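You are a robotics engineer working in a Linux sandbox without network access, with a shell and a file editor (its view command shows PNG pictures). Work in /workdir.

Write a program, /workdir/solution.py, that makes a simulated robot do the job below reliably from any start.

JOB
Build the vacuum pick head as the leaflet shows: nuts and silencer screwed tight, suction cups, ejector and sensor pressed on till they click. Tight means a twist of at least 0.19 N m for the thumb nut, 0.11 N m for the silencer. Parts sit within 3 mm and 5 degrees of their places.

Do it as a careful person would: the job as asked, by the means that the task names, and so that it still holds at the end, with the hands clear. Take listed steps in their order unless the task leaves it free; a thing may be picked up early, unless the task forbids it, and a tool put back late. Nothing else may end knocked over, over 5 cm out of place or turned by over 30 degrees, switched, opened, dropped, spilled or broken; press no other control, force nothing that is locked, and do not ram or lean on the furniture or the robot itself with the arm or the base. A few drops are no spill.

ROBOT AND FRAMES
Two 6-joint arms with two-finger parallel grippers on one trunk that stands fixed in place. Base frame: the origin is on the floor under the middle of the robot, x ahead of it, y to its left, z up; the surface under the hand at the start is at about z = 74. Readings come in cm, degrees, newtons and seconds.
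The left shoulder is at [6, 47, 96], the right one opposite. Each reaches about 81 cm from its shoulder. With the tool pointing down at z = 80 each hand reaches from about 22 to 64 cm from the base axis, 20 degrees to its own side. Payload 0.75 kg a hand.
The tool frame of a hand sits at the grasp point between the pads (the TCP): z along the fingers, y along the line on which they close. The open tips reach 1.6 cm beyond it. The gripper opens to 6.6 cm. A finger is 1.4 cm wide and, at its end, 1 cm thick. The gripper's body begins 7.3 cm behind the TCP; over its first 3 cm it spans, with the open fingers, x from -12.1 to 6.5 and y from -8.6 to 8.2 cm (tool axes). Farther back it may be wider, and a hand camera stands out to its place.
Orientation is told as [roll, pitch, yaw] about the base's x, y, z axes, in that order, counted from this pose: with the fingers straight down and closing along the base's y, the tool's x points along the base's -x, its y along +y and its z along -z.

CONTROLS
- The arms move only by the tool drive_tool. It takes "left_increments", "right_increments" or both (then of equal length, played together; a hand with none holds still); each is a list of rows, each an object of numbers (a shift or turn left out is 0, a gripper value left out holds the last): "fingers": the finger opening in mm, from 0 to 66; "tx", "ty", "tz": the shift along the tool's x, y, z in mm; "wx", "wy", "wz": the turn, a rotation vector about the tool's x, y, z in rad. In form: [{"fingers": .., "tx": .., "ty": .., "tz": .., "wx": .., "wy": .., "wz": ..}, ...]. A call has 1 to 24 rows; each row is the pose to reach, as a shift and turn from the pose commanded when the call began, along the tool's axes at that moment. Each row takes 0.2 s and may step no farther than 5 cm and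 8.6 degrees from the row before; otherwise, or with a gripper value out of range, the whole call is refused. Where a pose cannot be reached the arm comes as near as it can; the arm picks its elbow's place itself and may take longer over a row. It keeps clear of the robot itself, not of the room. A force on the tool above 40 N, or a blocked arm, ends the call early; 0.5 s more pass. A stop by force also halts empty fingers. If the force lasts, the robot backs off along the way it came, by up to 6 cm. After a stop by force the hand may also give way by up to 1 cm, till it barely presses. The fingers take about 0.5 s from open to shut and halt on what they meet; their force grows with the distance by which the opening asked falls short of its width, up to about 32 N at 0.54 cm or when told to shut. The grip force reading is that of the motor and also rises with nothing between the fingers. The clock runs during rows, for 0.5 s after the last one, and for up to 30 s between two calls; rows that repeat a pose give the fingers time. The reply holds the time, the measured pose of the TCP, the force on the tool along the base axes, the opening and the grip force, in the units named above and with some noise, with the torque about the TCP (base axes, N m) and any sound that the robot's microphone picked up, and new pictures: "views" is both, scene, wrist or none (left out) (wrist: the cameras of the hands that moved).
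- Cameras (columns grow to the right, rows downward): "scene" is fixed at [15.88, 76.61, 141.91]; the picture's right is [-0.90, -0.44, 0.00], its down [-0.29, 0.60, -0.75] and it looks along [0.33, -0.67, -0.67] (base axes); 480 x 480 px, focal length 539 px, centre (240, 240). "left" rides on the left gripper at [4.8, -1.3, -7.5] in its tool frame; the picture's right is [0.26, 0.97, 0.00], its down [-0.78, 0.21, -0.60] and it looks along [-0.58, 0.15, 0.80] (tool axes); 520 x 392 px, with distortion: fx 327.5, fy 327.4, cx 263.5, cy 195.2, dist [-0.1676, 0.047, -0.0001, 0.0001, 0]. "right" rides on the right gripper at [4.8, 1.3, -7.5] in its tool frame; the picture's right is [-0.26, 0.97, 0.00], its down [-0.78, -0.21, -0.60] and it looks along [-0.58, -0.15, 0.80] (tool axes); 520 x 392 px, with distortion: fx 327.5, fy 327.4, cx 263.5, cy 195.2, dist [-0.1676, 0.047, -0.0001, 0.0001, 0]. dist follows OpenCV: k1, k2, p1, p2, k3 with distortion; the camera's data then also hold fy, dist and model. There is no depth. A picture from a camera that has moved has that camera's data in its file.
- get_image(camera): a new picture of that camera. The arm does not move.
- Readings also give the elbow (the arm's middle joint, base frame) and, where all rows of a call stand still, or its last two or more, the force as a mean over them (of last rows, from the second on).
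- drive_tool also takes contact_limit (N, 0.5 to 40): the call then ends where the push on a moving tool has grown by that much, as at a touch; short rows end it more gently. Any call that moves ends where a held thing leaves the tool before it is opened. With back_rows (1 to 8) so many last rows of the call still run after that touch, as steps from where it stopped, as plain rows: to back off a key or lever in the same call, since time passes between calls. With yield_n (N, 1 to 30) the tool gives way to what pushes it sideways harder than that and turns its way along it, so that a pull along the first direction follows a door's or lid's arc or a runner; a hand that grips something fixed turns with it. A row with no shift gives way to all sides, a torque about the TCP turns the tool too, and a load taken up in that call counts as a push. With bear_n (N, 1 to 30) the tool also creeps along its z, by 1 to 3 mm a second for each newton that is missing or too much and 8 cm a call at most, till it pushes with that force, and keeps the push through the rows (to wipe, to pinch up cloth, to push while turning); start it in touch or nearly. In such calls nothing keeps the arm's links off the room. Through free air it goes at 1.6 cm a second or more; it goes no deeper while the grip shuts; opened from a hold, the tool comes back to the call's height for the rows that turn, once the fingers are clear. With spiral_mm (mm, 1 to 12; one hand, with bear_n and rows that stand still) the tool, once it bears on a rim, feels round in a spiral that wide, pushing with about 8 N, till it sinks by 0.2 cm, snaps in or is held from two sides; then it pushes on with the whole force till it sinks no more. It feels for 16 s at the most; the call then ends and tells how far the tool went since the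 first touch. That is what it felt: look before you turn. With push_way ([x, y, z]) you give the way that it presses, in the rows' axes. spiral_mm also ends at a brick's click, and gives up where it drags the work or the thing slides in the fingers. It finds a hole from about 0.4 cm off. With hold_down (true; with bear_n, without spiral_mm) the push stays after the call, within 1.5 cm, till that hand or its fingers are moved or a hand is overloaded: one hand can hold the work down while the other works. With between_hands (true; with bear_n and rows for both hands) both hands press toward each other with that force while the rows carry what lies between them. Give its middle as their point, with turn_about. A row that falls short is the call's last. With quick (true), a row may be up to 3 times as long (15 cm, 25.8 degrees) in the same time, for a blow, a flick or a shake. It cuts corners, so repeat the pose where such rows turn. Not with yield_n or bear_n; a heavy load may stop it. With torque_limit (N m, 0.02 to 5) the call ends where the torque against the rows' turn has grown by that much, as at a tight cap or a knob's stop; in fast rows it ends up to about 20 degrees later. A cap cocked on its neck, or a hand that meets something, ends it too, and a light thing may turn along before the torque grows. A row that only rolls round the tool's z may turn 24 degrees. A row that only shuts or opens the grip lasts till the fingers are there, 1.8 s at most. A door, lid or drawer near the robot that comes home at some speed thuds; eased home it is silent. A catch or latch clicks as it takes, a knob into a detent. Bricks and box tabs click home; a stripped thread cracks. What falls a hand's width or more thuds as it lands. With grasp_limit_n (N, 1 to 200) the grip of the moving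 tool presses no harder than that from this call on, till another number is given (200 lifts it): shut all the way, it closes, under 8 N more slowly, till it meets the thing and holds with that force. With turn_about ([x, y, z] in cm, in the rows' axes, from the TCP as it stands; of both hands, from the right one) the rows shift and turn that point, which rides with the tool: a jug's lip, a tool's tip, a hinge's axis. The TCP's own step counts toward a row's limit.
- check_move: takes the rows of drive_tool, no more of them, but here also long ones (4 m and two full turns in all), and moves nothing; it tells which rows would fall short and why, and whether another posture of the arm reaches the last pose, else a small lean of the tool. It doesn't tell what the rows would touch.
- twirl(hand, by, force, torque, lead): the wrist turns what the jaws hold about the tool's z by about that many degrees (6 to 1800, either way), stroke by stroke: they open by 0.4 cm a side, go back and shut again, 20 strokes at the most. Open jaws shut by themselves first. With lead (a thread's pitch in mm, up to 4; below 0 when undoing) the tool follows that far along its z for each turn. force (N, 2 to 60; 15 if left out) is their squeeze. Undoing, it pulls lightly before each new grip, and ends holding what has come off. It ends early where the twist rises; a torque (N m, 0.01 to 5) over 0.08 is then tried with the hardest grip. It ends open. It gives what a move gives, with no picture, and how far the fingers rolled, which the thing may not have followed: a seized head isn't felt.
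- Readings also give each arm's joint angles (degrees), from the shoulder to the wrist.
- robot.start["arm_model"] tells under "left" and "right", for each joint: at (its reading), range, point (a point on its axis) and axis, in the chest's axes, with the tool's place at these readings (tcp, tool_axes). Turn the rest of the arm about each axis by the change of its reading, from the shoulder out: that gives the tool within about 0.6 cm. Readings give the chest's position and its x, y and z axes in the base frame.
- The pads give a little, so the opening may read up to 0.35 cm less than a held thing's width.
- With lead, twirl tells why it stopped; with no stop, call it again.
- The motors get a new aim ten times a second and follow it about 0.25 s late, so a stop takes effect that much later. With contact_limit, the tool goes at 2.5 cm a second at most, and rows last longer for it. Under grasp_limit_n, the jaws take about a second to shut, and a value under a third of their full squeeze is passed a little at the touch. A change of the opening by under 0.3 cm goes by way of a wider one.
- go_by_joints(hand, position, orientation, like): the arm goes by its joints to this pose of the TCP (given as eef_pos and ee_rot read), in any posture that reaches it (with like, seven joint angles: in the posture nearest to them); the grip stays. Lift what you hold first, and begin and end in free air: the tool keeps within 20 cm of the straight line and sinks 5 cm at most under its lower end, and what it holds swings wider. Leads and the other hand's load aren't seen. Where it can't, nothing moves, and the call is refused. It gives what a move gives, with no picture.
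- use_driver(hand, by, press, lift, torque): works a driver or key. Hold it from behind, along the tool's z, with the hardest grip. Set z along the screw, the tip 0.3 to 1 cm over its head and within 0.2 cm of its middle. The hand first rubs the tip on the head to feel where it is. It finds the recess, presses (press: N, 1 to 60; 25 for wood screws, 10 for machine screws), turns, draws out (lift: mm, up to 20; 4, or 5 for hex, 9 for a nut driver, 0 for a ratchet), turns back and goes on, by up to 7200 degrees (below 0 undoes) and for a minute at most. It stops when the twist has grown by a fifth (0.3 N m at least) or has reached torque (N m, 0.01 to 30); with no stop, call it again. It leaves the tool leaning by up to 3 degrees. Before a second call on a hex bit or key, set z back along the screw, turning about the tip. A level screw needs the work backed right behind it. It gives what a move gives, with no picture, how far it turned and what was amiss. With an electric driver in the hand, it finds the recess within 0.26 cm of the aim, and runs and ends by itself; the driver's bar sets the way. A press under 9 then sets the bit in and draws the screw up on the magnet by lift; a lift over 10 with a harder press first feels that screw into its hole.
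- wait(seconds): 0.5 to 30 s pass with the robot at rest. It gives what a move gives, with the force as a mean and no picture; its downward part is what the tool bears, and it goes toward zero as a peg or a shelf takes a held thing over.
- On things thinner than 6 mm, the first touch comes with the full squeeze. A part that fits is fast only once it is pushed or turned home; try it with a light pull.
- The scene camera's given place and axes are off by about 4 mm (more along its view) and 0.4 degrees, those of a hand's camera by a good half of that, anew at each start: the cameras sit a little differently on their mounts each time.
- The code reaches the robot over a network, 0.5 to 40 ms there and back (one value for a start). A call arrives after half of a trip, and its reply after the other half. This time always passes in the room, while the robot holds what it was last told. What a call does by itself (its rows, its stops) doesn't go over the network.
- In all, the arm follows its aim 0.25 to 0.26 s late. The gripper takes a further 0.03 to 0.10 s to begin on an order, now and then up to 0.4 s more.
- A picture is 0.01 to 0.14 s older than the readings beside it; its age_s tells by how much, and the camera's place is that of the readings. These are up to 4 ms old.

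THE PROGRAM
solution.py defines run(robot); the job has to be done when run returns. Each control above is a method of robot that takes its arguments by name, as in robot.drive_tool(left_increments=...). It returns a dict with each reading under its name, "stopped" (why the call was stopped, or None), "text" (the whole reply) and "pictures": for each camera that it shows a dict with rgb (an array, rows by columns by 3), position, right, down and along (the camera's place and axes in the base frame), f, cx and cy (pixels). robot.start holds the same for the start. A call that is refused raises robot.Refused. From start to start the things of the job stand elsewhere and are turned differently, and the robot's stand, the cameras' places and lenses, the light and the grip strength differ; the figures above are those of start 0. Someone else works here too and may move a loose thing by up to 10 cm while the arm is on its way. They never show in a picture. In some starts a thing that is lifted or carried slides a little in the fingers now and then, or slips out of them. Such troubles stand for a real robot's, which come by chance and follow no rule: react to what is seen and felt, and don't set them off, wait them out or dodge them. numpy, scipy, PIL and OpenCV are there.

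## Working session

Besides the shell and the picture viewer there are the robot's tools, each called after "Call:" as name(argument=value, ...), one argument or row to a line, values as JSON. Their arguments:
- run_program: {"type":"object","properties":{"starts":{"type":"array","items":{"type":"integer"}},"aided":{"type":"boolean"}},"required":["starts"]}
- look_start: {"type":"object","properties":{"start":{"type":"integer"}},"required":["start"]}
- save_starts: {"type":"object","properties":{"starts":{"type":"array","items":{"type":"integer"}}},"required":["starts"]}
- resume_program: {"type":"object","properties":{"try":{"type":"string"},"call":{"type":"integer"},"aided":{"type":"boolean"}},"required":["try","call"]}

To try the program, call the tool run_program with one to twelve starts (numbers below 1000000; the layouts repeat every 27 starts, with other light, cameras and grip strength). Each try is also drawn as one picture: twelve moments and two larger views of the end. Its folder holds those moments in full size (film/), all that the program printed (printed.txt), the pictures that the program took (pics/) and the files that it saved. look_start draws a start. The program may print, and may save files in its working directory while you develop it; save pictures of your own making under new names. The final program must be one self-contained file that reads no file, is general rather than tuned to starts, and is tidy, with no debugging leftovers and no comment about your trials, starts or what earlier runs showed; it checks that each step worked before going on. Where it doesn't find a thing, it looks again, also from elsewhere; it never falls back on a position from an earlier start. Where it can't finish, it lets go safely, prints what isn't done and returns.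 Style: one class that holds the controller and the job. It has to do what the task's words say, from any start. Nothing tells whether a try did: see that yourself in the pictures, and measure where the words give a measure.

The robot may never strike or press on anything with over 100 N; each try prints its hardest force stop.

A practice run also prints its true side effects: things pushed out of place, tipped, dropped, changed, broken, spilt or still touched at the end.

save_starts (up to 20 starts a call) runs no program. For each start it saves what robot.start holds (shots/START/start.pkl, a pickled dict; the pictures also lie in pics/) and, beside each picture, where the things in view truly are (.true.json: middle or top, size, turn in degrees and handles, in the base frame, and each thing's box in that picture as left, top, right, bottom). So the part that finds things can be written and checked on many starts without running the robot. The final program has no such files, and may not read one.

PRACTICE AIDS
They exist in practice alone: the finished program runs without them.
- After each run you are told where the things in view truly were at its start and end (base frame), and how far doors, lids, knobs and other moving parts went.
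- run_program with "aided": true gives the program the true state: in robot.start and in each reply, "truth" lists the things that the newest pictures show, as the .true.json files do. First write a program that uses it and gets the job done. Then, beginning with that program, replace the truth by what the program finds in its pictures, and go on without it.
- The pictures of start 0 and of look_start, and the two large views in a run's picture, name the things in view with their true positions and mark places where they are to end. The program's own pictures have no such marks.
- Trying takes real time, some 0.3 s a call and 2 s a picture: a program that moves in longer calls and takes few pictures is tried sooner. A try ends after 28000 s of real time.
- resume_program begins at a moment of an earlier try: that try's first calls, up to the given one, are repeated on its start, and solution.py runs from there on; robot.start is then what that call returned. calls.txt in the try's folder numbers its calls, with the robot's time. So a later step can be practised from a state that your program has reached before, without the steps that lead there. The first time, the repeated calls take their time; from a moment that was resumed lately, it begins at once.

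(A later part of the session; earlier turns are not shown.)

```bash
cd /workdir && cat src/d_ctrl.py
```

```text
# ---------------------------------------------------------------------------- controller and job

# Rows of x, y on the hand's own side, height over the table, yaw and lean.
OVERVIEW = ((22, 48, 30, 0, -10), (22, 28, 30, 0, -10), (22, 8, 30, 0, -10), (40, 6, 25, -15, 10),
            (48, 20, 25, 0, 10), (50, 44, 25, 0, 10))
BODY_TURNS = (0, -8, 8, -16, 16, -24, 24, -36, 36, -50, 50, -65, 65, -80, 80)
STROKE = 150 * DEG
# Where a part is tried on its seat after each look: outward from the shoulder, and across.
PECKS = (((0, 0), (-0.17, 0), (0.17, 0)), ((0, 0), (0, 0.17), (0, -0.17)),
         ((0, 0), (-0.3, 0.14), (0.3, -0.14), (-0.3, -0.14), (0.3, 0.14)))


class Unfinished(Exception):
    """The job cannot go on."""


class Setback(Exception):
    """One attempt at a step has failed; the step may be tried again."""


@dataclass
class Load:
    """A part in a hand: its pose in the tool's axes, and that pose as the camera last saw it."""
    hand: str
    kind: Kind
    width: float
    pose: np.ndarray
    seen: np.ndarray


@dataclass
class Move:
    """How a part is to be taken, and the rest that it goes to, unless it goes to its seat."""
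    cost: float
    hand: str
    grasp: int
    spin: int
    rest: np.ndarray


class PickHeadBuilder:
    """Calibrates both arms on the body, finds the parts and mounts them in the leaflet's order."""

    def __init__(self, robot):
        self.robot = robot
        self.state = dict(robot.start)
        self.random = np.random.default_rng(0)
        self.shoulder = {hand: np.add(robot.start["chest position"],
                                      robot.start["arm_model"][hand]["point"][1])
                         for hand in HANDS}
        self.aim = {hand: self.resting_aim(hand) for hand in HANDS}
        self.stated_mount = {
            hand: inverse(self.reading(hand)) @ self.stated_camera(robot.start["pictures"][hand])
            for hand in HANDS}
        self.mount = dict(self.stated_mount)
        self.offsets = {hand: np.zeros(6) for hand in HANDS}
        self.grey = {name: self.table_grey(picture["rgb"])
                     for name, picture in robot.start["pictures"].items()}
        self.lens, self.blind = {}, {}
        for hand in HANDS:
            shot = self.shot_from(hand, robot.start["pictures"][hand])
            self.lens[hand], self.blind[hand] = shot.lens, grown(shot.hidden, 6)
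            cv2.rectangle(self.blind[hand], (0, 0), shot.hidden.shape[::-1], 1, 30)
        self.body = None
        self.table = ((20.0, -65.0, 0.0), (79.0, 65.0, 0.0))
        self.fixtures = [Thing(UNSEEN, flat_pose(60, 0, -90 * DEG))]
        self.loose = []
        self.begun, self.filled, self.pushed, self.finished = [], [], [], []
        self.load = None
        self.opening = {hand: self.gap(hand) for hand in HANDS}
        self.sounds = ""
        self.surveys = self.patience = 0
        self.trouble = None

    # ------------------------------------------------------------------------ readings

    def call(self, control, **arguments):
        reply = getattr(self.robot, control)(**arguments)
        self.state.update(reply)
        self.sounds += "".join(line for line in reply["text"].splitlines() if "heard" in line)
        return reply

    def reading(self, hand):
        """The tool's pose as the motors tell it."""
        pose = shift(*self.state[hand + "_eef_pos"])
        pose[:3, :3] = Rotation.from_euler("xyz", self.state[hand + "_ee_rot"], True).as_matrix()
        return pose @ TOOL_DOWN

    def resting_aim(self, hand):
        """The likely command of an arm at rest: the pose read, less the arm's sag."""
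        joints = arm_joints(self.shoulder[hand], self.reading(hand))
        return arm_chain(self.shoulder[hand], joints - (0, 0.72 * DEG, 0, 0, 0, 0))[0]

    def joints(self, hand):
        angles = np.delete(self.state[hand + "_joint angles"], 2) * DEG
        angles[[0, 3, 5]] *= -SIDE[hand]
        return angles

    def gap(self, hand):
        return self.state[hand + "_finger_gap"]

    def corrected(self, hand, joints, reading):
        """The true pose of the tool for this reading."""
        true, read = (arm_chain(self.shoulder[hand], joints + extra)[0]
                      for extra in (self.offsets[hand], 0))
        return true @ inverse(read) @ reading

    def tool(self, hand):
        return self.corrected(hand, self.joints(hand), self.reading(hand))

    def joints_for(self, hand, tools):
        """What the joints read when the tool truly has this pose, or these poses."""
        return arm_joints(self.shoulder[hand], tools) - self.offsets[hand]

    def posture_cost(self, hand, tools):
        """How awkward tool poses are for an arm; infinite where it does not reach them."""
        joints = self.joints_for(hand, tools)
        _, _, elbow, roll, pitch, spin = np.moveaxis(joints, -1, 0) / DEG
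        cost = (4 * (1 + tools[..., 2, 2]) + (excess(52, elbow) / 20) ** 2
                + (excess(32, pitch) / 14) ** 2 + (excess(np.abs(roll), 30) / 50) ** 2
                + (spin / 250) ** 2)
        within = ((joints > JOINT_LOW) & (joints < JOINT_HIGH)).all(-1)
        return np.where(within & (tools[..., 2, 2] < -0.5), cost, np.inf)

    # ------------------------------------------------------------------------ pictures

    @staticmethod
    def stated_camera(picture):
        pose = shift(*picture["position"])
        axes = np.array([picture[axis] for axis in ("right", "down", "along")]).T
        pose[:3, :3] = Rotation.from_matrix(axes).as_matrix()
        return pose

    @staticmethod
    def table_grey(rgb):
        """The commonest colour among a picture's brighter pixels."""
        colours = rgb[::4, ::4].reshape(-1, 3).astype(float)
        colours = colours[colours.mean(1) > 0.55 * np.percentile(colours.mean(1), 90)]
        grey = np.median(colours, 0)
        for width in (40, 25, 15, 15):
            weights = np.exp(-(norm(colours - grey) / width) ** 2) + 1e-12
            grey = weights @ colours / weights.sum()
        return grey

    def shot_from(self, name, picture):
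        rgb = (picture["rgb"] / self.grey[name]).astype(np.float32)
        lens = (picture["f"], picture.get("fy", picture["f"]), picture["cx"], picture["cy"],
                *picture.get("dist", (0, 0))[:2])
        if name not in HANDS:
            return Shot(rgb, lens, self.stated_camera(picture), np.zeros(rgb.shape[:2], np.uint8))
        hidden = finger_mask(lens, rgb.shape[:2], self.mount[name], self.gap(name), 2)
        return Shot(rgb, lens, self.tool(name) @ self.mount[name], hidden, name,
                    self.joints(name), self.reading(name), self.gap(name))

    def look(self, name):
        return self.shot_from(name, self.call("get_image", camera=name)["pictures"][name])

    # ------------------------------------------------------------------------ motion

    def send(self, hand, steps, fingers, **options):
        """Commands these small motions from the present aim, one a row."""
        rows = [dict(zip(("wx", "wy", "wz", "tx", "ty", "tz"),
                         map(float, step * np.array([1, 1, 1, 10, 10, 10])))) for step in steps]
        if fingers is not None:
            rows[0]["fingers"] = float(np.clip(10 * fingers, 0, 66))
            self.opening[hand] = fingers or self.opening[hand]
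        try:
            reply = self.call("drive_tool", **{hand + "_increments": rows}, **options)
        except self.robot.Refused as refusal:
            raise Setback(f"a move was refused: {refusal}") from refusal
        if "hand out of reach" in reply["text"] and not reply["stopped"]:
            reply = dict(reply, stopped="a pose is out of reach")
        if not reply["stopped"]:
            self.aim[hand] = self.aim[hand] @ motion(steps[-1])
        elif "commanded pose is now the measured one" in reply["stopped"]:
            self.aim[hand] = self.reading(hand)
        else:
            self.aim[hand] = self.resting_aim(hand)
        return reply

    def drive(self, hand, aims, fingers=None, **options):
        """Commands these poses, one a row; returns the reply of the last call."""
        for first in range(0, len(aims), 20):
            steps = [vector_of(inverse(self.aim[hand]) @ aim) for aim in aims[first:first + 20]]
            reply = self.send(hand, steps, fingers, **options)
            if reply["stopped"]:
                break
        return reply

    def roll(self, hand, angle, **options):
        """Turns the last joint alone to this angle."""
        way = angle - arm_joints(self.shoulder[hand], self.aim[hand])[5]
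        angles = np.r_[np.linspace(0, way, 2 + int(abs(way) / (23.5 * DEG)))[1:], way]
        return self.send(hand, np.outer(angles, (0, 0, 1, 0, 0, 0)), None, **options)

    def follow(self, hand, path, pace=4.0, rest=1, push=None, **options):
        """Leads the joints along a path of readings, at pace cm a row, allowing for friction.

        With push, a force in base axes, the commands end as far beyond the path as gives that
        force. Without, the way is free, and what the joints miss corrects the known command.
        """
        shoulder = self.shoulder[hand]
        place, command = self.joints_for(hand, self.tool(hand)), arm_joints(shoulder, self.aim[hand])
        stations, moved = [command], np.zeros(6, bool)
        for goal in path:
            moving = np.abs(goal - place) > SMALLEST_TRIM
            command = np.where(moving, goal + joint_lead(goal, goal > place), command)
            place, moved = np.where(moving, goal, place), moved | moving
            stations.append(command)
        if push is not None:
            stations.append(command + self.levers(hand)[3:].T @ push / JOINT_STIFFNESS)
        reply = self.drive(hand, self.rows_along(hand, stations, pace, rest), **options)
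        if push is None and not reply["stopped"]:
            miss = self.joints_for(hand, self.tool(hand)) - place
            miss -= 0.6 * np.clip(miss, -JOINT_SCATTER, JOINT_SCATTER)
            self.aim[hand] = arm_chain(shoulder, command + miss * moved)[0]
        return reply

    def rows_along(self, hand, stations, pace, rest):
        """Poses along a path of joint commands, no farther apart than a row may step."""
        dense = np.concatenate([np.linspace(a, b, 2 + int(np.abs(b - a).max() / (1.0 * DEG)))[1:]
                                for a, b in zip(stations, stations[1:])])
        poses = [self.aim[hand]] + [arm_chain(self.shoulder[hand], joints)[0] for joints in dense]
        rows = [poses[0]]
        for pose, following in zip(poses[1:], poses[2:]):
            step = inverse(rows[-1]) @ following
            if norm(step[:3, 3]) > pace or np.trace(step) < 2 + 2 * np.cos(8.3 * DEG):
                rows.append(pose)
        return rows[1:] + [poses[-1]] * (1 + rest)

    def slide(self, hand, tool, pace=2.0, **options):
        """Moves the tool straight to a nearby pose."""
        start = self.tool(hand)
        whole = vector_of(inverse(start) @ tool)
        count = 1 + int(max(norm(whole[3:]) / 1.5, norm(whole[:3]) / (6 * DEG)))
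        path = self.joints_for(hand, np.array([start @ motion(whole * (i + 1) / count)
                                               for i in range(count)]))
        if np.isnan(path).any():
            raise Setback("a pose is out of reach")
        return self.follow(hand, path, pace, **options)

    def settle(self, hand, tool, across=0.06, upright=0.2, tries=6):
        """Trims the joints till the tool truly rests at the pose.

        Once height and lean are right, only the joints with little friction are used.
        """
        for attempt in range(tries + 1):
            now = self.tool(hand)
            miss = np.r_[vector_of(tool @ inverse(now))[:3], tool[:3, 3] - now[:3, 3]]
            roughly = abs(miss[5]) < upright and norm(miss[:2]) < 1.1 * DEG
            if roughly and norm(miss[3:5]) < across and abs(miss[2]) < (0.2 + 3 * across) * DEG:
                return True
            if attempt == tries:
                return False
            place = self.joints_for(hand, now)
            free, rows = ([0, 4, 5], [2, 3, 4]) if roughly else (list(range(6)),) * 2
            change = np.zeros(6)
            change[free] = np.linalg.solve(self.levers(hand)[np.ix_(rows, free)], miss[rows])
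            if not np.abs(change).max() < 12 * DEG:
                raise Setback("the arm does not come to its pose")
            if self.follow(hand, [place + change], 2.0, 0)["stopped"]:
                return False

    def reach(self, hand, tool, across, upright, tries=3, pace=2.0):
        """Brings the tool straight to a nearby pose in free air, and trims it there."""
        stopped = self.slide(hand, tool, pace)["stopped"]
        if not stopped:
            self.settle(hand, tool, across, upright, tries)
        if stopped or norm((tool - self.tool(hand))[:3, 3]) > 0.8:
            raise Setback("the hand did not get to its place")

    def bear_down(self, hand, force):
        """Presses down harder by this force, without a move aside."""
        return self.follow(hand, [], 0.3, 2, -force * UP)

    def wiggle(self, hand, size):
        """Stirs and twists the tool about its place, by the joints that have little friction."""
        angles = np.arange(1, 17) * np.pi / 4
        ways = size * np.c_[3 * DEG * np.sin(1.5 * angles), np.cos(angles), np.sin(angles)]
        joints = np.tile(arm_joints(self.shoulder[hand], self.aim[hand]), (18, 1))
        joints[:16, [0, 4, 5]] += np.linalg.solve(self.levers(hand)[2:5, [0, 4, 5]], ways.T).T
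        return self.drive(hand, [arm_chain(self.shoulder[hand], row)[0] for row in joints])

    def levers(self, hand):
        """The tool's small motion about its own place for a radian of each joint, as columns."""
        tool, screws = arm_chain(self.shoulder[hand], self.joints(hand) + self.offsets[hand])
        return adjoint(shift(*-tool[:3, 3])) @ screws

    def relax(self, hand):
        """Commands the pose that the arm has, so that it presses on nothing."""
        joints = self.joints_for(hand, self.tool(hand))
        sag = (0, 0.28 * (joint_lead(joints, True) + joint_lead(joints, False))[1], 0.14 * DEG, 0, 0, 0)
        stations = [arm_joints(self.shoulder[hand], self.aim[hand]), joints + sag]
        self.drive(hand, self.rows_along(hand, stations, 1.0, 0))

    def set_fingers(self, hand, gap, squeeze=200):
        return self.drive(hand, [self.aim[hand]] * 2, fingers=gap, grasp_limit_n=squeeze)

    def way_is_clear(self, hand, tools):
        """Whether a path soon rises above the parts, and keeps off all that is known."""
        load = () if self.load is None or self.load.hand != hand else points_of(self.load)
        places = tools[:, :3, 3]
        for things, wanted, slope in (([], 9.5, 0.6), (self.things(), 2.5, 0.2)):
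            room = gripper_room(tools, min(self.gap(hand), 4), 6.6 if self.load is None
                                else self.gap(hand), things, wanted, load)
            ends = [room[end] + slope * norm((places - places[end])[:, :2]) for end in (0, -1)]
            if (room < np.minimum(np.minimum(*ends), wanted) - 0.5).any():
                return False
        return True

    def swing_to(self, hand, tool, **options):
        """Moves the tool to a pose by the joints, the shoulder lifting it as far as is needed."""
        shoulder, offsets = self.shoulder[hand], self.offsets[hand]
        start, end = self.joints_for(hand, np.array([self.tool(hand), tool]))
        if np.isnan(end).any():
            raise Setback("a pose is out of reach")
        lifts = sorted(product((0, 5, 10, 16, 24, 34), repeat=2), key=sum)
        for first, last in DEG * np.multiply.outer(lifts, (0, -1, 0, 0, 0, 0)):
            path = [start, start + first, end + last, end]
            joints = np.concatenate([np.linspace(a, b, 2 + int(np.abs(b - a).max() / (3 * DEG)))
                                     for a, b in zip(path, path[1:])])
            if self.way_is_clear(hand, np.array([arm_chain(shoulder, row + offsets)[0]
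                                                 for row in joints])):
                break
        else:
            note("no clear way")  #D
            path = [start, start + first / 2, end + last / 2, end]
        reply = self.follow(hand, path[1:], **options)
        if reply["stopped"]:
            raise Setback("the arm was stopped on its way: " + reply["stopped"])

    def park(self, hand):
        """Takes a hand out of the other one's way, over its own side of the table."""
        rest = leaning_tool(*self.shoulder[hand][:2] + (24, 0), TABLE + 26)
        if norm(self.tool(hand)[:3, 3] - rest[:3, 3]) > 4:
            self.swing_to(hand, rest)

    def travel(self, hand, tool, **options):
        self.park(HANDS[1 - HANDS.index(hand)])
        self.swing_to(hand, tool, **options)

    # ------------------------------------------------------------------------ vantage points

    def vantages(self, hand, points, distances, count):
        """Tool poses in free air that show the points; their lines of sight, shares and costs."""
        target, draw = points.mean(0), partial(self.random.uniform, size=count)
        angles = np.c_[draw(-180, 180), draw(0, 55), draw(-180, 180)]
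        tools = np.tile(np.eye(4), (count, 1, 1))
        tools[:, :3, :3] = Rotation.from_euler("ZYZ", angles, True).as_matrix() @ TOOL_DOWN[:3, :3]
        lines = unit(sight_lines(self.lens[hand], np.c_[draw(215, 305), draw(70, 230)]))
        lines = np.einsum("nij,nj->ni", (tools @ self.mount[hand])[:, :3, :3], lines)
        tools[:, :3, 3] = (target - lines * draw(*distances)[:, None]
                           - (tools @ self.mount[hand])[:, :3, 3])
        costs = self.posture_cost(hand, tools)
        good = np.flatnonzero(np.isfinite(costs) & (lines[:, 2] < -0.55))[:200]
        good = good[(gripper_room(tools[good], 4.0, 6.6, self.things(), 3.0) > 2.5)
                    & (tools[good, 2, 3] > TABLE + 8.5)]
        cameras = tools[good] @ self.mount[hand]
        pixels = project(self.lens[hand], carry_all(np.linalg.inv(cameras), points))
        shares = (sample(self.blind[hand], pixels, 1) == 0).mean(1) if len(good) else good
        return tools[good], lines[good], shares, costs[good]

    def view(self, points, distances, earlier=(), slope=60 * DEG, hands=HANDS):
        """Takes a picture of the points from about this slope, and unlike the earlier ones."""
        target, choices = points.mean(0), []
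        for hand in [shot.hand for shot in earlier[:1]] or hands:
            tools, lines, shares, costs = self.vantages(hand, points, distances, 2500)
            blocked = room_at(self.things(), target - lines[:, None] * np.arange(3.5, 12)[:, None], 1.0)
            costs += 8 * (1 - shares) + 3 * (1 - blocked.min(1)).clip(0, 1)
            costs += 2.5 * np.abs(np.arcsin(-lines[:, 2]) - slope)
            costs += 0.6 * np.abs(self.joints_for(hand, tools) - self.joints(hand)).max(1)
            for shot in earlier:
                costs += 7 * excess(0.6, norm(lines - unit(target - shot.camera[:3, 3])))
            choices += [(cost, hand, tool) for cost, tool in zip(costs, tools)]
        if not choices:
            raise Setback("a place cannot be looked at")
        _, hand, tool = min(choices, key=lambda choice: choice[0])
        self.travel(hand, tool, fingers=6.6)
        return self.look(hand)

    def views(self, points, distances):
        first = self.view(points, distances)
        return [first, self.view(points, distances, [first])]

    # ------------------------------------------------------------------------ calibration

    def calibration_slopes(self, hand, joints, body):
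        """How the body's pose, as seen, changes with joint offsets, camera mount and body."""
        tool, screws = arm_chain(self.shoulder[hand], joints + self.offsets[hand])
        slopes = np.zeros((6, 27))
        first = 12 * HANDS.index(hand)
        slopes[:, first:first + 6] = -adjoint(inverse(body)) @ screws
        slopes[:, first + 6:first + 12] = -adjoint(inverse(body) @ tool @ self.mount[hand])
        slopes[2:5, 24:] = np.eye(3)
        return slopes

    def solve_calibration(self, views, finger_fits):
        """Fits joint offsets, camera mounts and the body's place to all views of the body.

        Returns the covariance of the result and each view's misfit.
        """
        joint_prior = np.diag(1 / (np.array([1.5, 1.0, 1.5, 3.0, 3.0, 3.0]) * DEG) ** 2)
        mount_prior = firmness(0.25 * DEG, (0.15, 0.15, 0.35))
        for _ in range(8):
            information, pull, misfits = np.zeros((27, 27)), np.zeros(27), []
            information[24:, 24:] = np.diag([10, 0.05, 0.05])
            for first, hand in zip((0, 12), HANDS):
                arm, mount = slice(first, first + 6), slice(first + 6, first + 12)
                information[arm, arm] += joint_prior
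                pull[arm] -= joint_prior @ self.offsets[hand]
                ties = [(self.stated_mount[hand], mount_prior)] + finger_fits[hand]
                for target, weight in ties:
                    information[mount, mount] += weight
                    pull[mount] += weight @ vector_of(inverse(self.mount[hand]) @ target)
            for shot, local, weight in views:
                camera = self.corrected(shot.hand, shot.joints, shot.reading) @ self.mount[shot.hand]
                miss = vector_of(inverse(self.body) @ camera @ local)
                slopes = self.calibration_slopes(shot.hand, shot.joints, self.body)
                misfits.append(np.sqrt(miss @ weight @ miss / 6))
                weight = weight / (1 + (misfits[-1] / 3) ** 2)
                information += slopes.T @ weight @ slopes
                pull += slopes.T @ weight @ miss
            change = np.linalg.solve(information, pull)
            for first, hand in zip((0, 12), HANDS):
                self.offsets[hand] = self.offsets[hand] + change[first:first + 6]
                self.mount[hand] = self.mount[hand] @ motion(change[first + 6:first + 12])
            self.body = self.body @ motion(np.r_[0, 0, change[24:], 0])
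        return np.linalg.inv(information), np.array(misfits)

    def fit_fingers(self, shot):
        """The camera's mount as the outline of the fingers shows it, and its information."""
        bare = replace(shot, camera=np.eye(4), hidden=np.zeros_like(shot.hidden))
        fit = fit_model([bare], finger_edges, inverse(self.mount[shot.hand]),
                        firmness(0.3 * DEG, 0.4), (14, 8, 4, 2, 2))
        if fit.share < 0.6:
            return []
        spread = np.linalg.inv(fit.information + firmness(5 * DEG, 5.0))
        spread += np.linalg.inv(firmness(0.5 * DEG, 0.04))
        to_camera = adjoint(fit.pose)
        return [(inverse(fit.pose), np.linalg.inv(to_camera @ spread @ to_camera.T))]

    def sight_body(self, shot, spread, search):
        """The body's pose in the axes of a camera known only to this spread, and its weight."""
        camera = self.corrected(shot.hand, shot.joints, shot.reading) @ self.mount[shot.hand]
        shots, guess = [replace(shot, camera=camera)], self.body
        if search:
            yaws = bearing(self.body[:3, 0]) + np.arange(-12, 13, 3) * DEG
            guess, _ = search_body(shots, self.body[:3, 3], 12, yaws)
        prior = np.linalg.inv(spread + np.linalg.inv(firmness(1 * DEG, 1.0 if search else 0.3)))
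        fit = fit_model(shots, partial(body_edges, details=False), guess, prior, (16, 10, 6, 4))
        fit = fit_model(shots, body_edges, fit.pose, firmness(10 * DEG, 5.0), (5, 3, 2, 2))
        if fit.share < 0.6 or fit.count < 100:
            return []
        local = inverse(camera) @ fit.pose
        to_body = adjoint(inverse(local))
        spread = to_body @ np.linalg.inv(firmness(0.06 * DEG, 0.03)) @ to_body.T
        spread += 2 * np.linalg.inv(fit.information + firmness(10 * DEG, 5.0))
        return [(shot, local, np.linalg.inv(spread))]

    def locate_body(self, shots):
        """Finds the body roughly; tells whether the shots show it."""
        body, merit = search_body(shots, (45, 0), 36, np.arange(0, 360, 6) * DEG)
        note("body", body[:2, 3], bearing(body[:3, 0]) / DEG, merit)  #D
        self.body = body if merit > 0.45 else None
        return merit > 0.45

    def calibrate(self):
        """Learns how far the joints' readings and the cameras' stated places are off."""
        shots, views, finger_fits = [], [], {hand: [] for hand in HANDS}
        covariance, _ = self.solve_calibration(views, finger_fits)
        for hand in sorted(HANDS, key=lambda name: -SIDE[name] * self.body[1, 3]):
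            for _ in range(14):
                good = sum(shot.hand == hand for shot, _, _ in views)
                tools, _, shares, costs = self.vantages(hand, self.outline(), (24, 46), 6000)
                tools = tools[(shares >= min(0.9, shares.max(initial=0))) & (costs < 4)]
                if good == 7 or not len(tools):
                    break
                slopes = [self.calibration_slopes(hand, joints, self.body)
                          for joints in self.joints_for(hand, tools)]
                spreads = [slope @ covariance @ slope.T for slope in slopes]
                gains = np.linalg.slogdet(np.eye(6) + firmness(0.15 * DEG, 0.06) @ spreads)[1]
                choice = np.argmax(gains - 0.04 * norm(tools[:, :3, 3] - self.body[:3, 3]))
                self.travel(hand, tools[choice], fingers=6.6 if good < 5 else 4.0)
                shots.append(self.look(hand))
                finger_fits[hand] += self.fit_fingers(shots[-1])
                views += self.sight_body(shots[-1], spreads[choice], True)
                covariance, _ = self.solve_calibration(views, finger_fits)
        views = [view for shot in shots for view in self.sight_body(shot, np.zeros((6, 6)), False)]
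        _, misfits = self.solve_calibration(views, finger_fits)
        note("calibrated", len(shots), misfits, self.body[:2, 3], bearing(self.body[:3, 0]) / DEG, [self.offsets[h] / DEG for h in HANDS])  #D
        return all(sum(misfit < 3.5 for (shot, _, _), misfit in zip(views, misfits)
                       if shot.hand == hand) >= 5 for hand in HANDS)
```

```bash
cd /workdir && cat src/e_plan.py src/z_dev.py
```

```text
    # ------------------------------------------------------------------------ what stands where

    def mounted(self, body, but=None):
        return [Thing(seat.kind, body @ seat.pose) for seat in self.filled if seat is not but]

    def things(self, *without, but=None):
        """All that is known to stand on the table, without some loose things, or one seat's part."""
        body = [] if self.body is None else [Thing(BODY, self.body)]
        loose = [part for part in self.loose if part not in without]
        return [PEDESTAL] + body + self.mounted(self.body, but) + self.fixtures + loose

    def stands(self):
        return [thing for thing in self.fixtures if thing.kind in STANDS]

    def wanted(self, kind):
        return sum(seat.kind is kind and seat not in self.filled for seat in SEATS)

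    def overview(self, count):
        """Pictures of the whole table from both hands, from other places for each count."""
        ahead, aside, spin = ((0, 0, 0), (6, -6, -20), (3, 10, 15))[count % 3]
        shots = []
        for hand in sorted(HANDS, key=lambda name: abs(self.tool(name)[1, 3])):
            for x, y, height, yaw, lean in OVERVIEW:
                tool = leaning_tool(x + ahead * (x < 45), SIDE[hand] * (y + aside), TABLE + height,
                                    SIDE[hand] * (yaw + spin) * DEG, lean * DEG)
                if np.isfinite(self.posture_cost(hand, tool)):
                    self.travel(hand, tool, fingers=6.6)
                    shots.append(self.look(hand))
        return shots

    def refit_body(self, shots, reaches=(10, 6, 4, 2, 2)):
        """Corrects the body's place; tells whether the shots show it there."""
        fit = fit_model(shots, partial(assembly_edges, self.filled), self.body,
                        firmness((0.05 * DEG, 0.05 * DEG, 2 * DEG), (0.5, 0.5, 0.005)), reaches)
        note("  body", vector_of(inverse(self.body) @ fit.pose)[2:5] * (57.3, 1, 1), fit.count, round(fit.share, 2))  #D
        good = fit.share > 0.5 and fit.count > 25
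        if good:
            self.body = flat_pose(*fit.pose[:2, 3], bearing(fit.pose[:3, 0]))
        return good

    def outline(self):
        return carry(self.body, body_edge_sets()[0][0][::4])

    def find_body(self, shots):
        """Finds the body in shots, where it was or else wherever it has gone."""
        if self.refit_body(fullest_shots(shots, self.outline(), 3)):
            return
        before = self.body
        found, _ = search_body(shots, self.body[:3, 3], 25, np.arange(0, 360, 4) * DEG,
                               not self.wanted(STRIP))
        for self.body in (found, before):
            if self.refit_body(self.views(self.outline(), (28, 40)), (14, 10, 6, 4, 2, 2)):
                return
        raise Setback("the body is not to be seen")

    def survey(self):
        """Finds everything on the table anew."""
        shots = self.overview(self.surveys)
        self.surveys += 1
        self.table = find_table(shots)
        self.find_body(shots)
        self.fixtures, self.loose = [find_leaflet(shots)], []
        if self.wanted(STRIP):
            self.loose = [find_strip(shots, self.table, self.things())]
        for kind in STANDS:
            self.fixtures.append(find_stand(shots, kind, self.table, self.things()))
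        self.fixtures = [thing for thing in self.fixtures if thing.merit > 0.3]
        self.loose += self.new_parts(shots, self.table)
        note("survey", report(self))  #D

    def new_parts(self, shots, area):
        """The small loose parts that the shots show within an area."""
        large = [thing for thing in self.things() if thing.kind not in TRAYS
                 and (thing not in self.loose or thing.kind is STRIP)]
        parts = find_parts(shots, large, self.stands(), area)
        return [part for i, part in enumerate(parts) if part.merit > (
            0.3 if sum(other.kind is part.kind for other in parts[:i]) < self.wanted(part.kind)
            else 0.55)]

    def inspect(self, part):
        """Looks closely at a part and its neighbours; returns it as it now is, if it is there."""
        middle = middle_of(part)
        if part.kind is STRIP:
            shots = self.views(points_of(part), (22, 34))
            self.loose[self.loose.index(part)] = fitted_strip(shots, part.pose)
        else:
            shots = self.views(middle + hole(0, 0, 0, 3.5, 8)[0], (17, 24))
        for stand in self.stands():
            fit = fit_thing([masked(shot, self.loose) for shot in shots], stand.kind, stand.pose,
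                            FLAT, (12, 8, 4, 2))
            if fit.share > 0.65 and fit.count > 60:
                stand.pose = fit.pose
        area = np.clip([middle - 9, middle + 9], *self.table)
        found = self.new_parts(shots, area)
        self.loose = found + [old for old in self.loose if old.kind is STRIP or not (
            room_at(found, middle_of(old)) < 0.8 or over(area, middle_of(old), 2)
            and min(view_cost(shot, middle_of(old)) for shot in shots) < 40)]
        note("inspect", part.kind.name, middle, report(self, found + [p for p in self.loose if p.kind is STRIP is part.kind]))  #D
        return min((new for new in self.loose if new.kind is part.kind and new is not part
                    and new.merit > 0.4 and norm(middle_of(new) - middle) < 3.5),
                   key=lambda new: norm(middle_of(new) - middle), default=None)

    # ------------------------------------------------------------------------ planning

    def tool_costs(self, tools, widths, things, seat=None, least=0.18):
        """How awkward and how cramped it is to come to tool poses, indexed [hand, grasp, spin].

        At a screwed seat the tool must be upright and have room for whole turns.
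        """
        raised = shift(z=3.5 + (seat.travel if seat else 0)) @ tools
        costs = np.array([np.maximum(self.posture_cost(hand, tools), self.posture_cost(hand, raised))
                          for hand in HANDS])
        reached = np.isfinite(costs).any(0)
        screwed = seat is not None and seat.twist > 0
        if screwed:
            costs[:, tools[..., 2, 2] > -np.cos(5 * DEG)] = np.inf
            reached[:] = np.isfinite(costs).any((0, 2))[:, None]
        rooms = np.full(reached.shape, 1.0)
        for width in np.unique(widths):
            which = reached & (widths == width)[:, None]
            ways = np.array([tools[which], tools[which] @ shift(z=-2.5)])
            rooms[which] = gripper_room(ways, width - 0.2, width + OPENING, things, 1.0).min(0)
        if screwed:
            rooms[:] = rooms.min(1, keepdims=True)
        costs += np.where(rooms > least, 4 * excess(0.7, rooms), np.inf)
        return costs * (1 if seat is None else 1.5)

    def handling_costs(self, kind, pose, things, seat=None):
        """The cost of holding a part in this pose, indexed [hand, grasp, spin]."""
        tools, widths, own = grasps_of(kind)
        return self.tool_costs(pose @ tools, widths, things, seat) + own[:, None] / 2

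    def resting_places(self, kind, things, ways, count, side=0.0):
        """For each way of resting, some well spread poses with free room, at about y = side."""
        places = np.array([(x, y, TABLE) for x in np.arange(self.table[0][0] + 4, 62, 2.0)
                           for y in np.arange(-56, 57, 2.0)])
        along = np.linspace(-1, 1, 9)[:, None] * excess(kind.solids[0].half[0], 1.4)
        poses = []
        for attitude in ways:
            line = places[:, None] + along * attitude[:3, 0]
            room = room_at(things, line + UP, 6.0).min(1) * over(self.table, line, 3).all(1)
            merits = np.where(room > 3.2, room, -np.inf) - 0.08 * norm(places[:, :2] - (34, side))
            for _ in range(count):
                if merits.max() > -np.inf:
                    place = places[merits.argmax()]
                    poses.append(resting(kind, attitude, place, TABLE))
                    merits[norm(places - place) < 9] = -np.inf
        return poses

    def best_move(self, source, rests, tables, onward):
        """The cheapest move to one of the rests, given their costs and what follows on each."""
        totals = source.min(2) + tables + np.reshape(onward, (-1, 1, 1))
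        rest, hand, grasp = np.unravel_index(totals.argmin(), totals.shape)
        return Move(totals.min(), HANDS[hand], grasp, source[hand, grasp].argmin(), rests[rest])

    def way_to_seat(self, part, seat, things, effort=3):
        """The first move of a part's cheapest way to its seat, if need be by rests on the table."""
        kind = part.kind
        source = self.handling_costs(kind, part.pose, things)
        rests = [None]
        tables = [self.handling_costs(kind, self.body @ seat.pose, things, seat).min(2)]
        ways = attitudes(kind, 24 if kind is STRIP else 8)
        upright = [way for way in ways if way[2, 2] > 0.9]
        lying = [way for way in ways if abs(way[2, 2]) < 0.2]
        for more, count in (([], 0), (upright, 4 + 8 // len(upright)), (lying, 3))[:effort]:
            for rest in self.resting_places(kind, things, more, count):
                rests.append(rest)
                tables.append(self.handling_costs(kind, rest, things).min(2))
            steps = np.array([(table + np.array(tables)).min((1, 2)) for table in tables]) + 4
            onward = np.r_[0, np.full(len(rests) - 1, np.inf)]
            for _ in range(3):
                onward = np.minimum(onward, (steps + onward).min(1))
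            move = self.best_move(source, rests, np.array(tables), onward)
            if move.cost < 9 or np.isinf(source).all() or np.isinf(tables[0]).all():
                break
        return move

    def way_aside(self, part, keep_clear=()):
        """The move that takes a part to a free place away from the given things."""
        things = self.things(part)
        ways = [way for way in attitudes(part.kind, 24 if part.kind is STRIP else 8)
                if way[2, 2] > 0.9 or abs(way[2, 2] - part.pose[2, 2]) < 0.3]
        rests = self.resting_places(part.kind, things + list(keep_clear), ways, 2 + 6 // len(ways),
                                    0.7 * part.pose[1, 3])
        if not rests:
            raise Setback("there is no free place on the table")
        tables = [self.handling_costs(part.kind, rest, things).min(2) for rest in rests]
        return self.best_move(self.handling_costs(part.kind, level(part), things), rests,
                              np.array(tables), [3 * (rest[2, 2] < 0.9) for rest in rests])

    def overreach(self, bodies):
        """How far the farthest unfinished seat lies beyond the hands' reach, for each pose."""
        seats = [seat for seat in SEATS if seat not in self.finished]
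        places = carry_all(bodies, np.array([seat.pose[:3, 3] for seat in seats]))
        spans = np.min([norm((places - self.shoulder[hand])[..., :2]) for hand in HANDS], 0)
        return (spans - [UPRIGHT_REACH if seat.twist else LEANING_REACH for seat in seats]).max(-1)

    def way_of_body(self):
        """The least drag that brings the seats in reach, and the parts in its way."""
        slides = np.array(list(product(range(-22, 5), range(-16, 17), BODY_TURNS)))
        place = np.r_[self.body[:2, 3], bearing(self.body[:3, 0])]
        goals = flat_poses(place + slides * (1, 1, DEG))
        corners = carry_all(goals, corners_of(BODY.solids[0]))
        good = (self.overreach(goals) < -1.5) & over(self.table, corners, 0.5).all(1)
        slides, goals = slides[good], goals[good]
        stages = np.linalg.inv(flat_poses(place + np.linspace(0, slides * (1, 1, DEG), 7, axis=1)))
        costs, blockers = norm(slides[:, :2]) + 0.2 * np.abs(slides[:, 2]), {}
        for thing in self.fixtures + self.loose:
            points = carry_all(stages, points_of(thing))
            room = outside(PLATE, points[..., 0], points[..., 1]).min(2)
            blockers[thing] = room.min(1) < np.minimum(room[:, 0] - 0.2, 1.3)
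            costs += np.where(blockers[thing], 6 if thing in self.loose else np.inf, 0)
        for i in np.argsort(costs)[:min(60, np.isfinite(costs).sum())]:
            in_way = [part for part in self.loose if blockers[part][i]]
            others = [thing for thing in self.fixtures + self.loose if thing not in in_way]
            source, table = (
                self.handling_costs(BODY, pose, [*others, Thing(BODY_BUT_BAR, pose), *self.mounted(pose)])
                for pose in (self.body, goals[i]))
            move = self.best_move(source, [goals[i]], table.min(2)[None], 0)
            if move.cost < np.inf:
                return move, in_way
        raise Setback("the body cannot be brought within reach")



# ============================================================================ development only
import pickle as _pk, time as _time, os as _os, traceback as _tb
cv2.setNumThreads(1)
_N = [0]; _TRUTH = [None]
_TXT = open("notes.txt", "w")
np.set_printoptions(linewidth=300, suppress=True, precision=2)
def note(*a):
    print(f"[{_N[0]}]", *(round(float(x), 2) if isinstance(x, (float, np.floating)) else x for x in a), file=_TXT, flush=True)
class _Recorder:
    def __init__(s, robot):
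        s._r = robot; s.start = robot.start; s.Refused = robot.Refused; s.keep("start", {}, robot.start)
    def keep(s, n, k, o):
        o = dict(o)
        if o.get("truth") is not None and o.get("pictures"): _TRUTH[0] = o["truth"]
        if o.get("pictures"):
            o["pictures"] = {c: {**p, "rgb": cv2.imencode(".png", p["rgb"], [cv2.IMWRITE_PNG_COMPRESSION, 1])[1]} for c, p in o["pictures"].items()}
        with open("log.pk", "ab") as f: _pk.dump((n, k, o), f)
    def __getattr__(s, n):
        def f(**k):
            o = getattr(s._r, n)(**k); _N[0] += 1; s.keep(n, k, o)
            if o.get("stopped") and "torque grew" not in o["stopped"]: note("STOP", n, o["stopped"][:150])
            if "out of reach" in o["text"]: note("REACH", [l[-90:] for l in o["text"].splitlines() if "out of reach" in l])
            h = [l for l in o["text"].splitlines() if "heard" in l and "snap" not in l]
            if h: note("SOUND", h)
            return o
        return f
_NAME = {'stem': 'brass stem', 'cup': 'suction cup', 'nut': 'thumb nut', 'ejector': 'ejector cartridge', 'sensor': 'vacuum sensor', 'strip': 'retaining strip', 'body': 'pick head body', 'leaflet': 'pick head leaflet'}
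def _true(name, p):
    return min([t for t in _TRUTH[0] or [] if t["name"] == _NAME.get(name, name)], key=lambda t: norm(np.subtract(t["centre"], p)), default=None)
def report(b, things=None):
    out = []
    for t in (b.fixtures + b.loose if things is None else things):
        m = middle_of(t); tilt = angle_between(t.pose[:3, 2], UP) / DEG
        out.append("%s(%.0f,%.0f,%.1f%s m%.2f)" % (t.kind.name[:3], m[0], m[1], t.pose[2, 3] - TABLE, " t%.0f" % tilt if tilt > 2 else "", t.merit))
    return " ".join(out)
def describe(part, move):
    T = grasps_of(part.kind)[0][move.grasp, move.spin]; W = part.pose @ T
    return "%s cost %.1f lean %.0f/%.0f grip %s -> %s" % (move.hand, move.cost, np.degrees(np.arccos(-T[2, 2])), np.degrees(np.arccos(np.clip(-W[2, 2], -1, 1))), T[:3, 3], "seat" if move.rest is None else "%s %.1f" % (move.rest[:3, 3], move.rest[2, 2]))
def truth_in_tool(b, hand, part):
    pose = b.tool(hand) @ part.pose if isinstance(part, Load) else part.pose
    m = middle_of(Thing(part.kind, pose)); t = _true(part.kind.name, m)
    return "" if t is None else "true-est %s tilt %s/%.0f" % (t["centre"] - m, t["tilt"], angle_between(pose[:3, 2], UP) / DEG)
_BIAS = [np.zeros(3)]
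def mark_bias(b, seat):
    """true minus estimated place of the load's foot, relative to the seat, at the last picture"""
    _BIAS[0] = np.zeros(3) * np.nan
    pose = b.tool(b.load.hand) @ b.load.pose; m = middle_of(Thing(seat.kind, pose))
    t = _true(seat.kind.name, m); B = _true("body", (0, 0, 0))
    if t is None or B is None: return
    true_seat = (flat_pose(*B["centre"][:2], B["yaw"] * DEG) @ seat.pose)[:3, 3]
    _BIAS[0] = (t["centre"] - m) - (true_seat - (b.body @ seat.pose)[:3, 3])
def true_miss(b, seat):
    return "TRUE %s" % ((b.tool(b.load.hand) @ b.load.pose)[:3, 3] - (b.body @ seat.pose)[:3, 3] + _BIAS[0] - seat.travel * UP)
def truth_on_body(b, part, fresh=False):
    if not fresh: return ""
    t = _true(part.kind.name, middle_of(part)); B = _true("body", (0, 0, 0))
    if t is None or B is None: return ""
    return "true %s tilt %s yaw %.0f" % (carry(inverse(flat_pose(*B["centre"][:2], B["yaw"] * DEG)), t["centre"]), t["tilt"], (t["yaw"] - B["yaw"]) % 360)
_KINDS = {k: v for k, v in globals().items() if isinstance(v, Kind)}
def _plain(x):
    if isinstance(x, Kind): return {"__kind": [k for k, v in _KINDS.items() if v is x][0]}
    if isinstance(x, Seat): return {"__seat": SEATS.index(x)}
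    if hasattr(x, "__dataclass_fields__"): return {"__cls": type(x).__name__, **{k: _plain(v) for k, v in x.__dict__.items()}}
    if type(x) is dict: return {k: _plain(v) for k, v in x.items() if k not in ("pictures",)}
    if type(x) in (list, tuple): return type(x)(_plain(v) for v in x)
    return x
def _rich(x):
    if type(x) is dict:
        if "__kind" in x: return _KINDS[x["__kind"]]
        if "__seat" in x: return SEATS[x["__seat"]]
        d = {k: _rich(v) for k, v in x.items() if k != "__cls"}
        if "__cls" in x:
            o = object.__new__(globals()[x["__cls"]]); o.__dict__.update(d); return o
        return d
    if type(x) in (list, tuple): return type(x)(_rich(v) for v in x)
    return x
def checkpoint(b, name):
    _pk.dump(_plain({k: v for k, v in b.__dict__.items() if k != "robot"}), open(f"ck_{name}.pkl", "wb")); note("CK", name, "clock", b.state["clock"], "cpu %.0f" % _time.process_time())
def restore(robot, path):
    b = object.__new__(PickHeadBuilder); b.__dict__.update(_rich(_pk.load(open(path, "rb")))); b.robot = robot
    return b
_run = run
def run(robot):
    t = _time.time()
    try: _run(_Recorder(robot))
    except Exception:
        note(_tb.format_exc()); print(_tb.format_exc()[-400:])
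    note("real %.0f s, cpu %.0f s" % (_time.time() - t, _time.process_time()))
```

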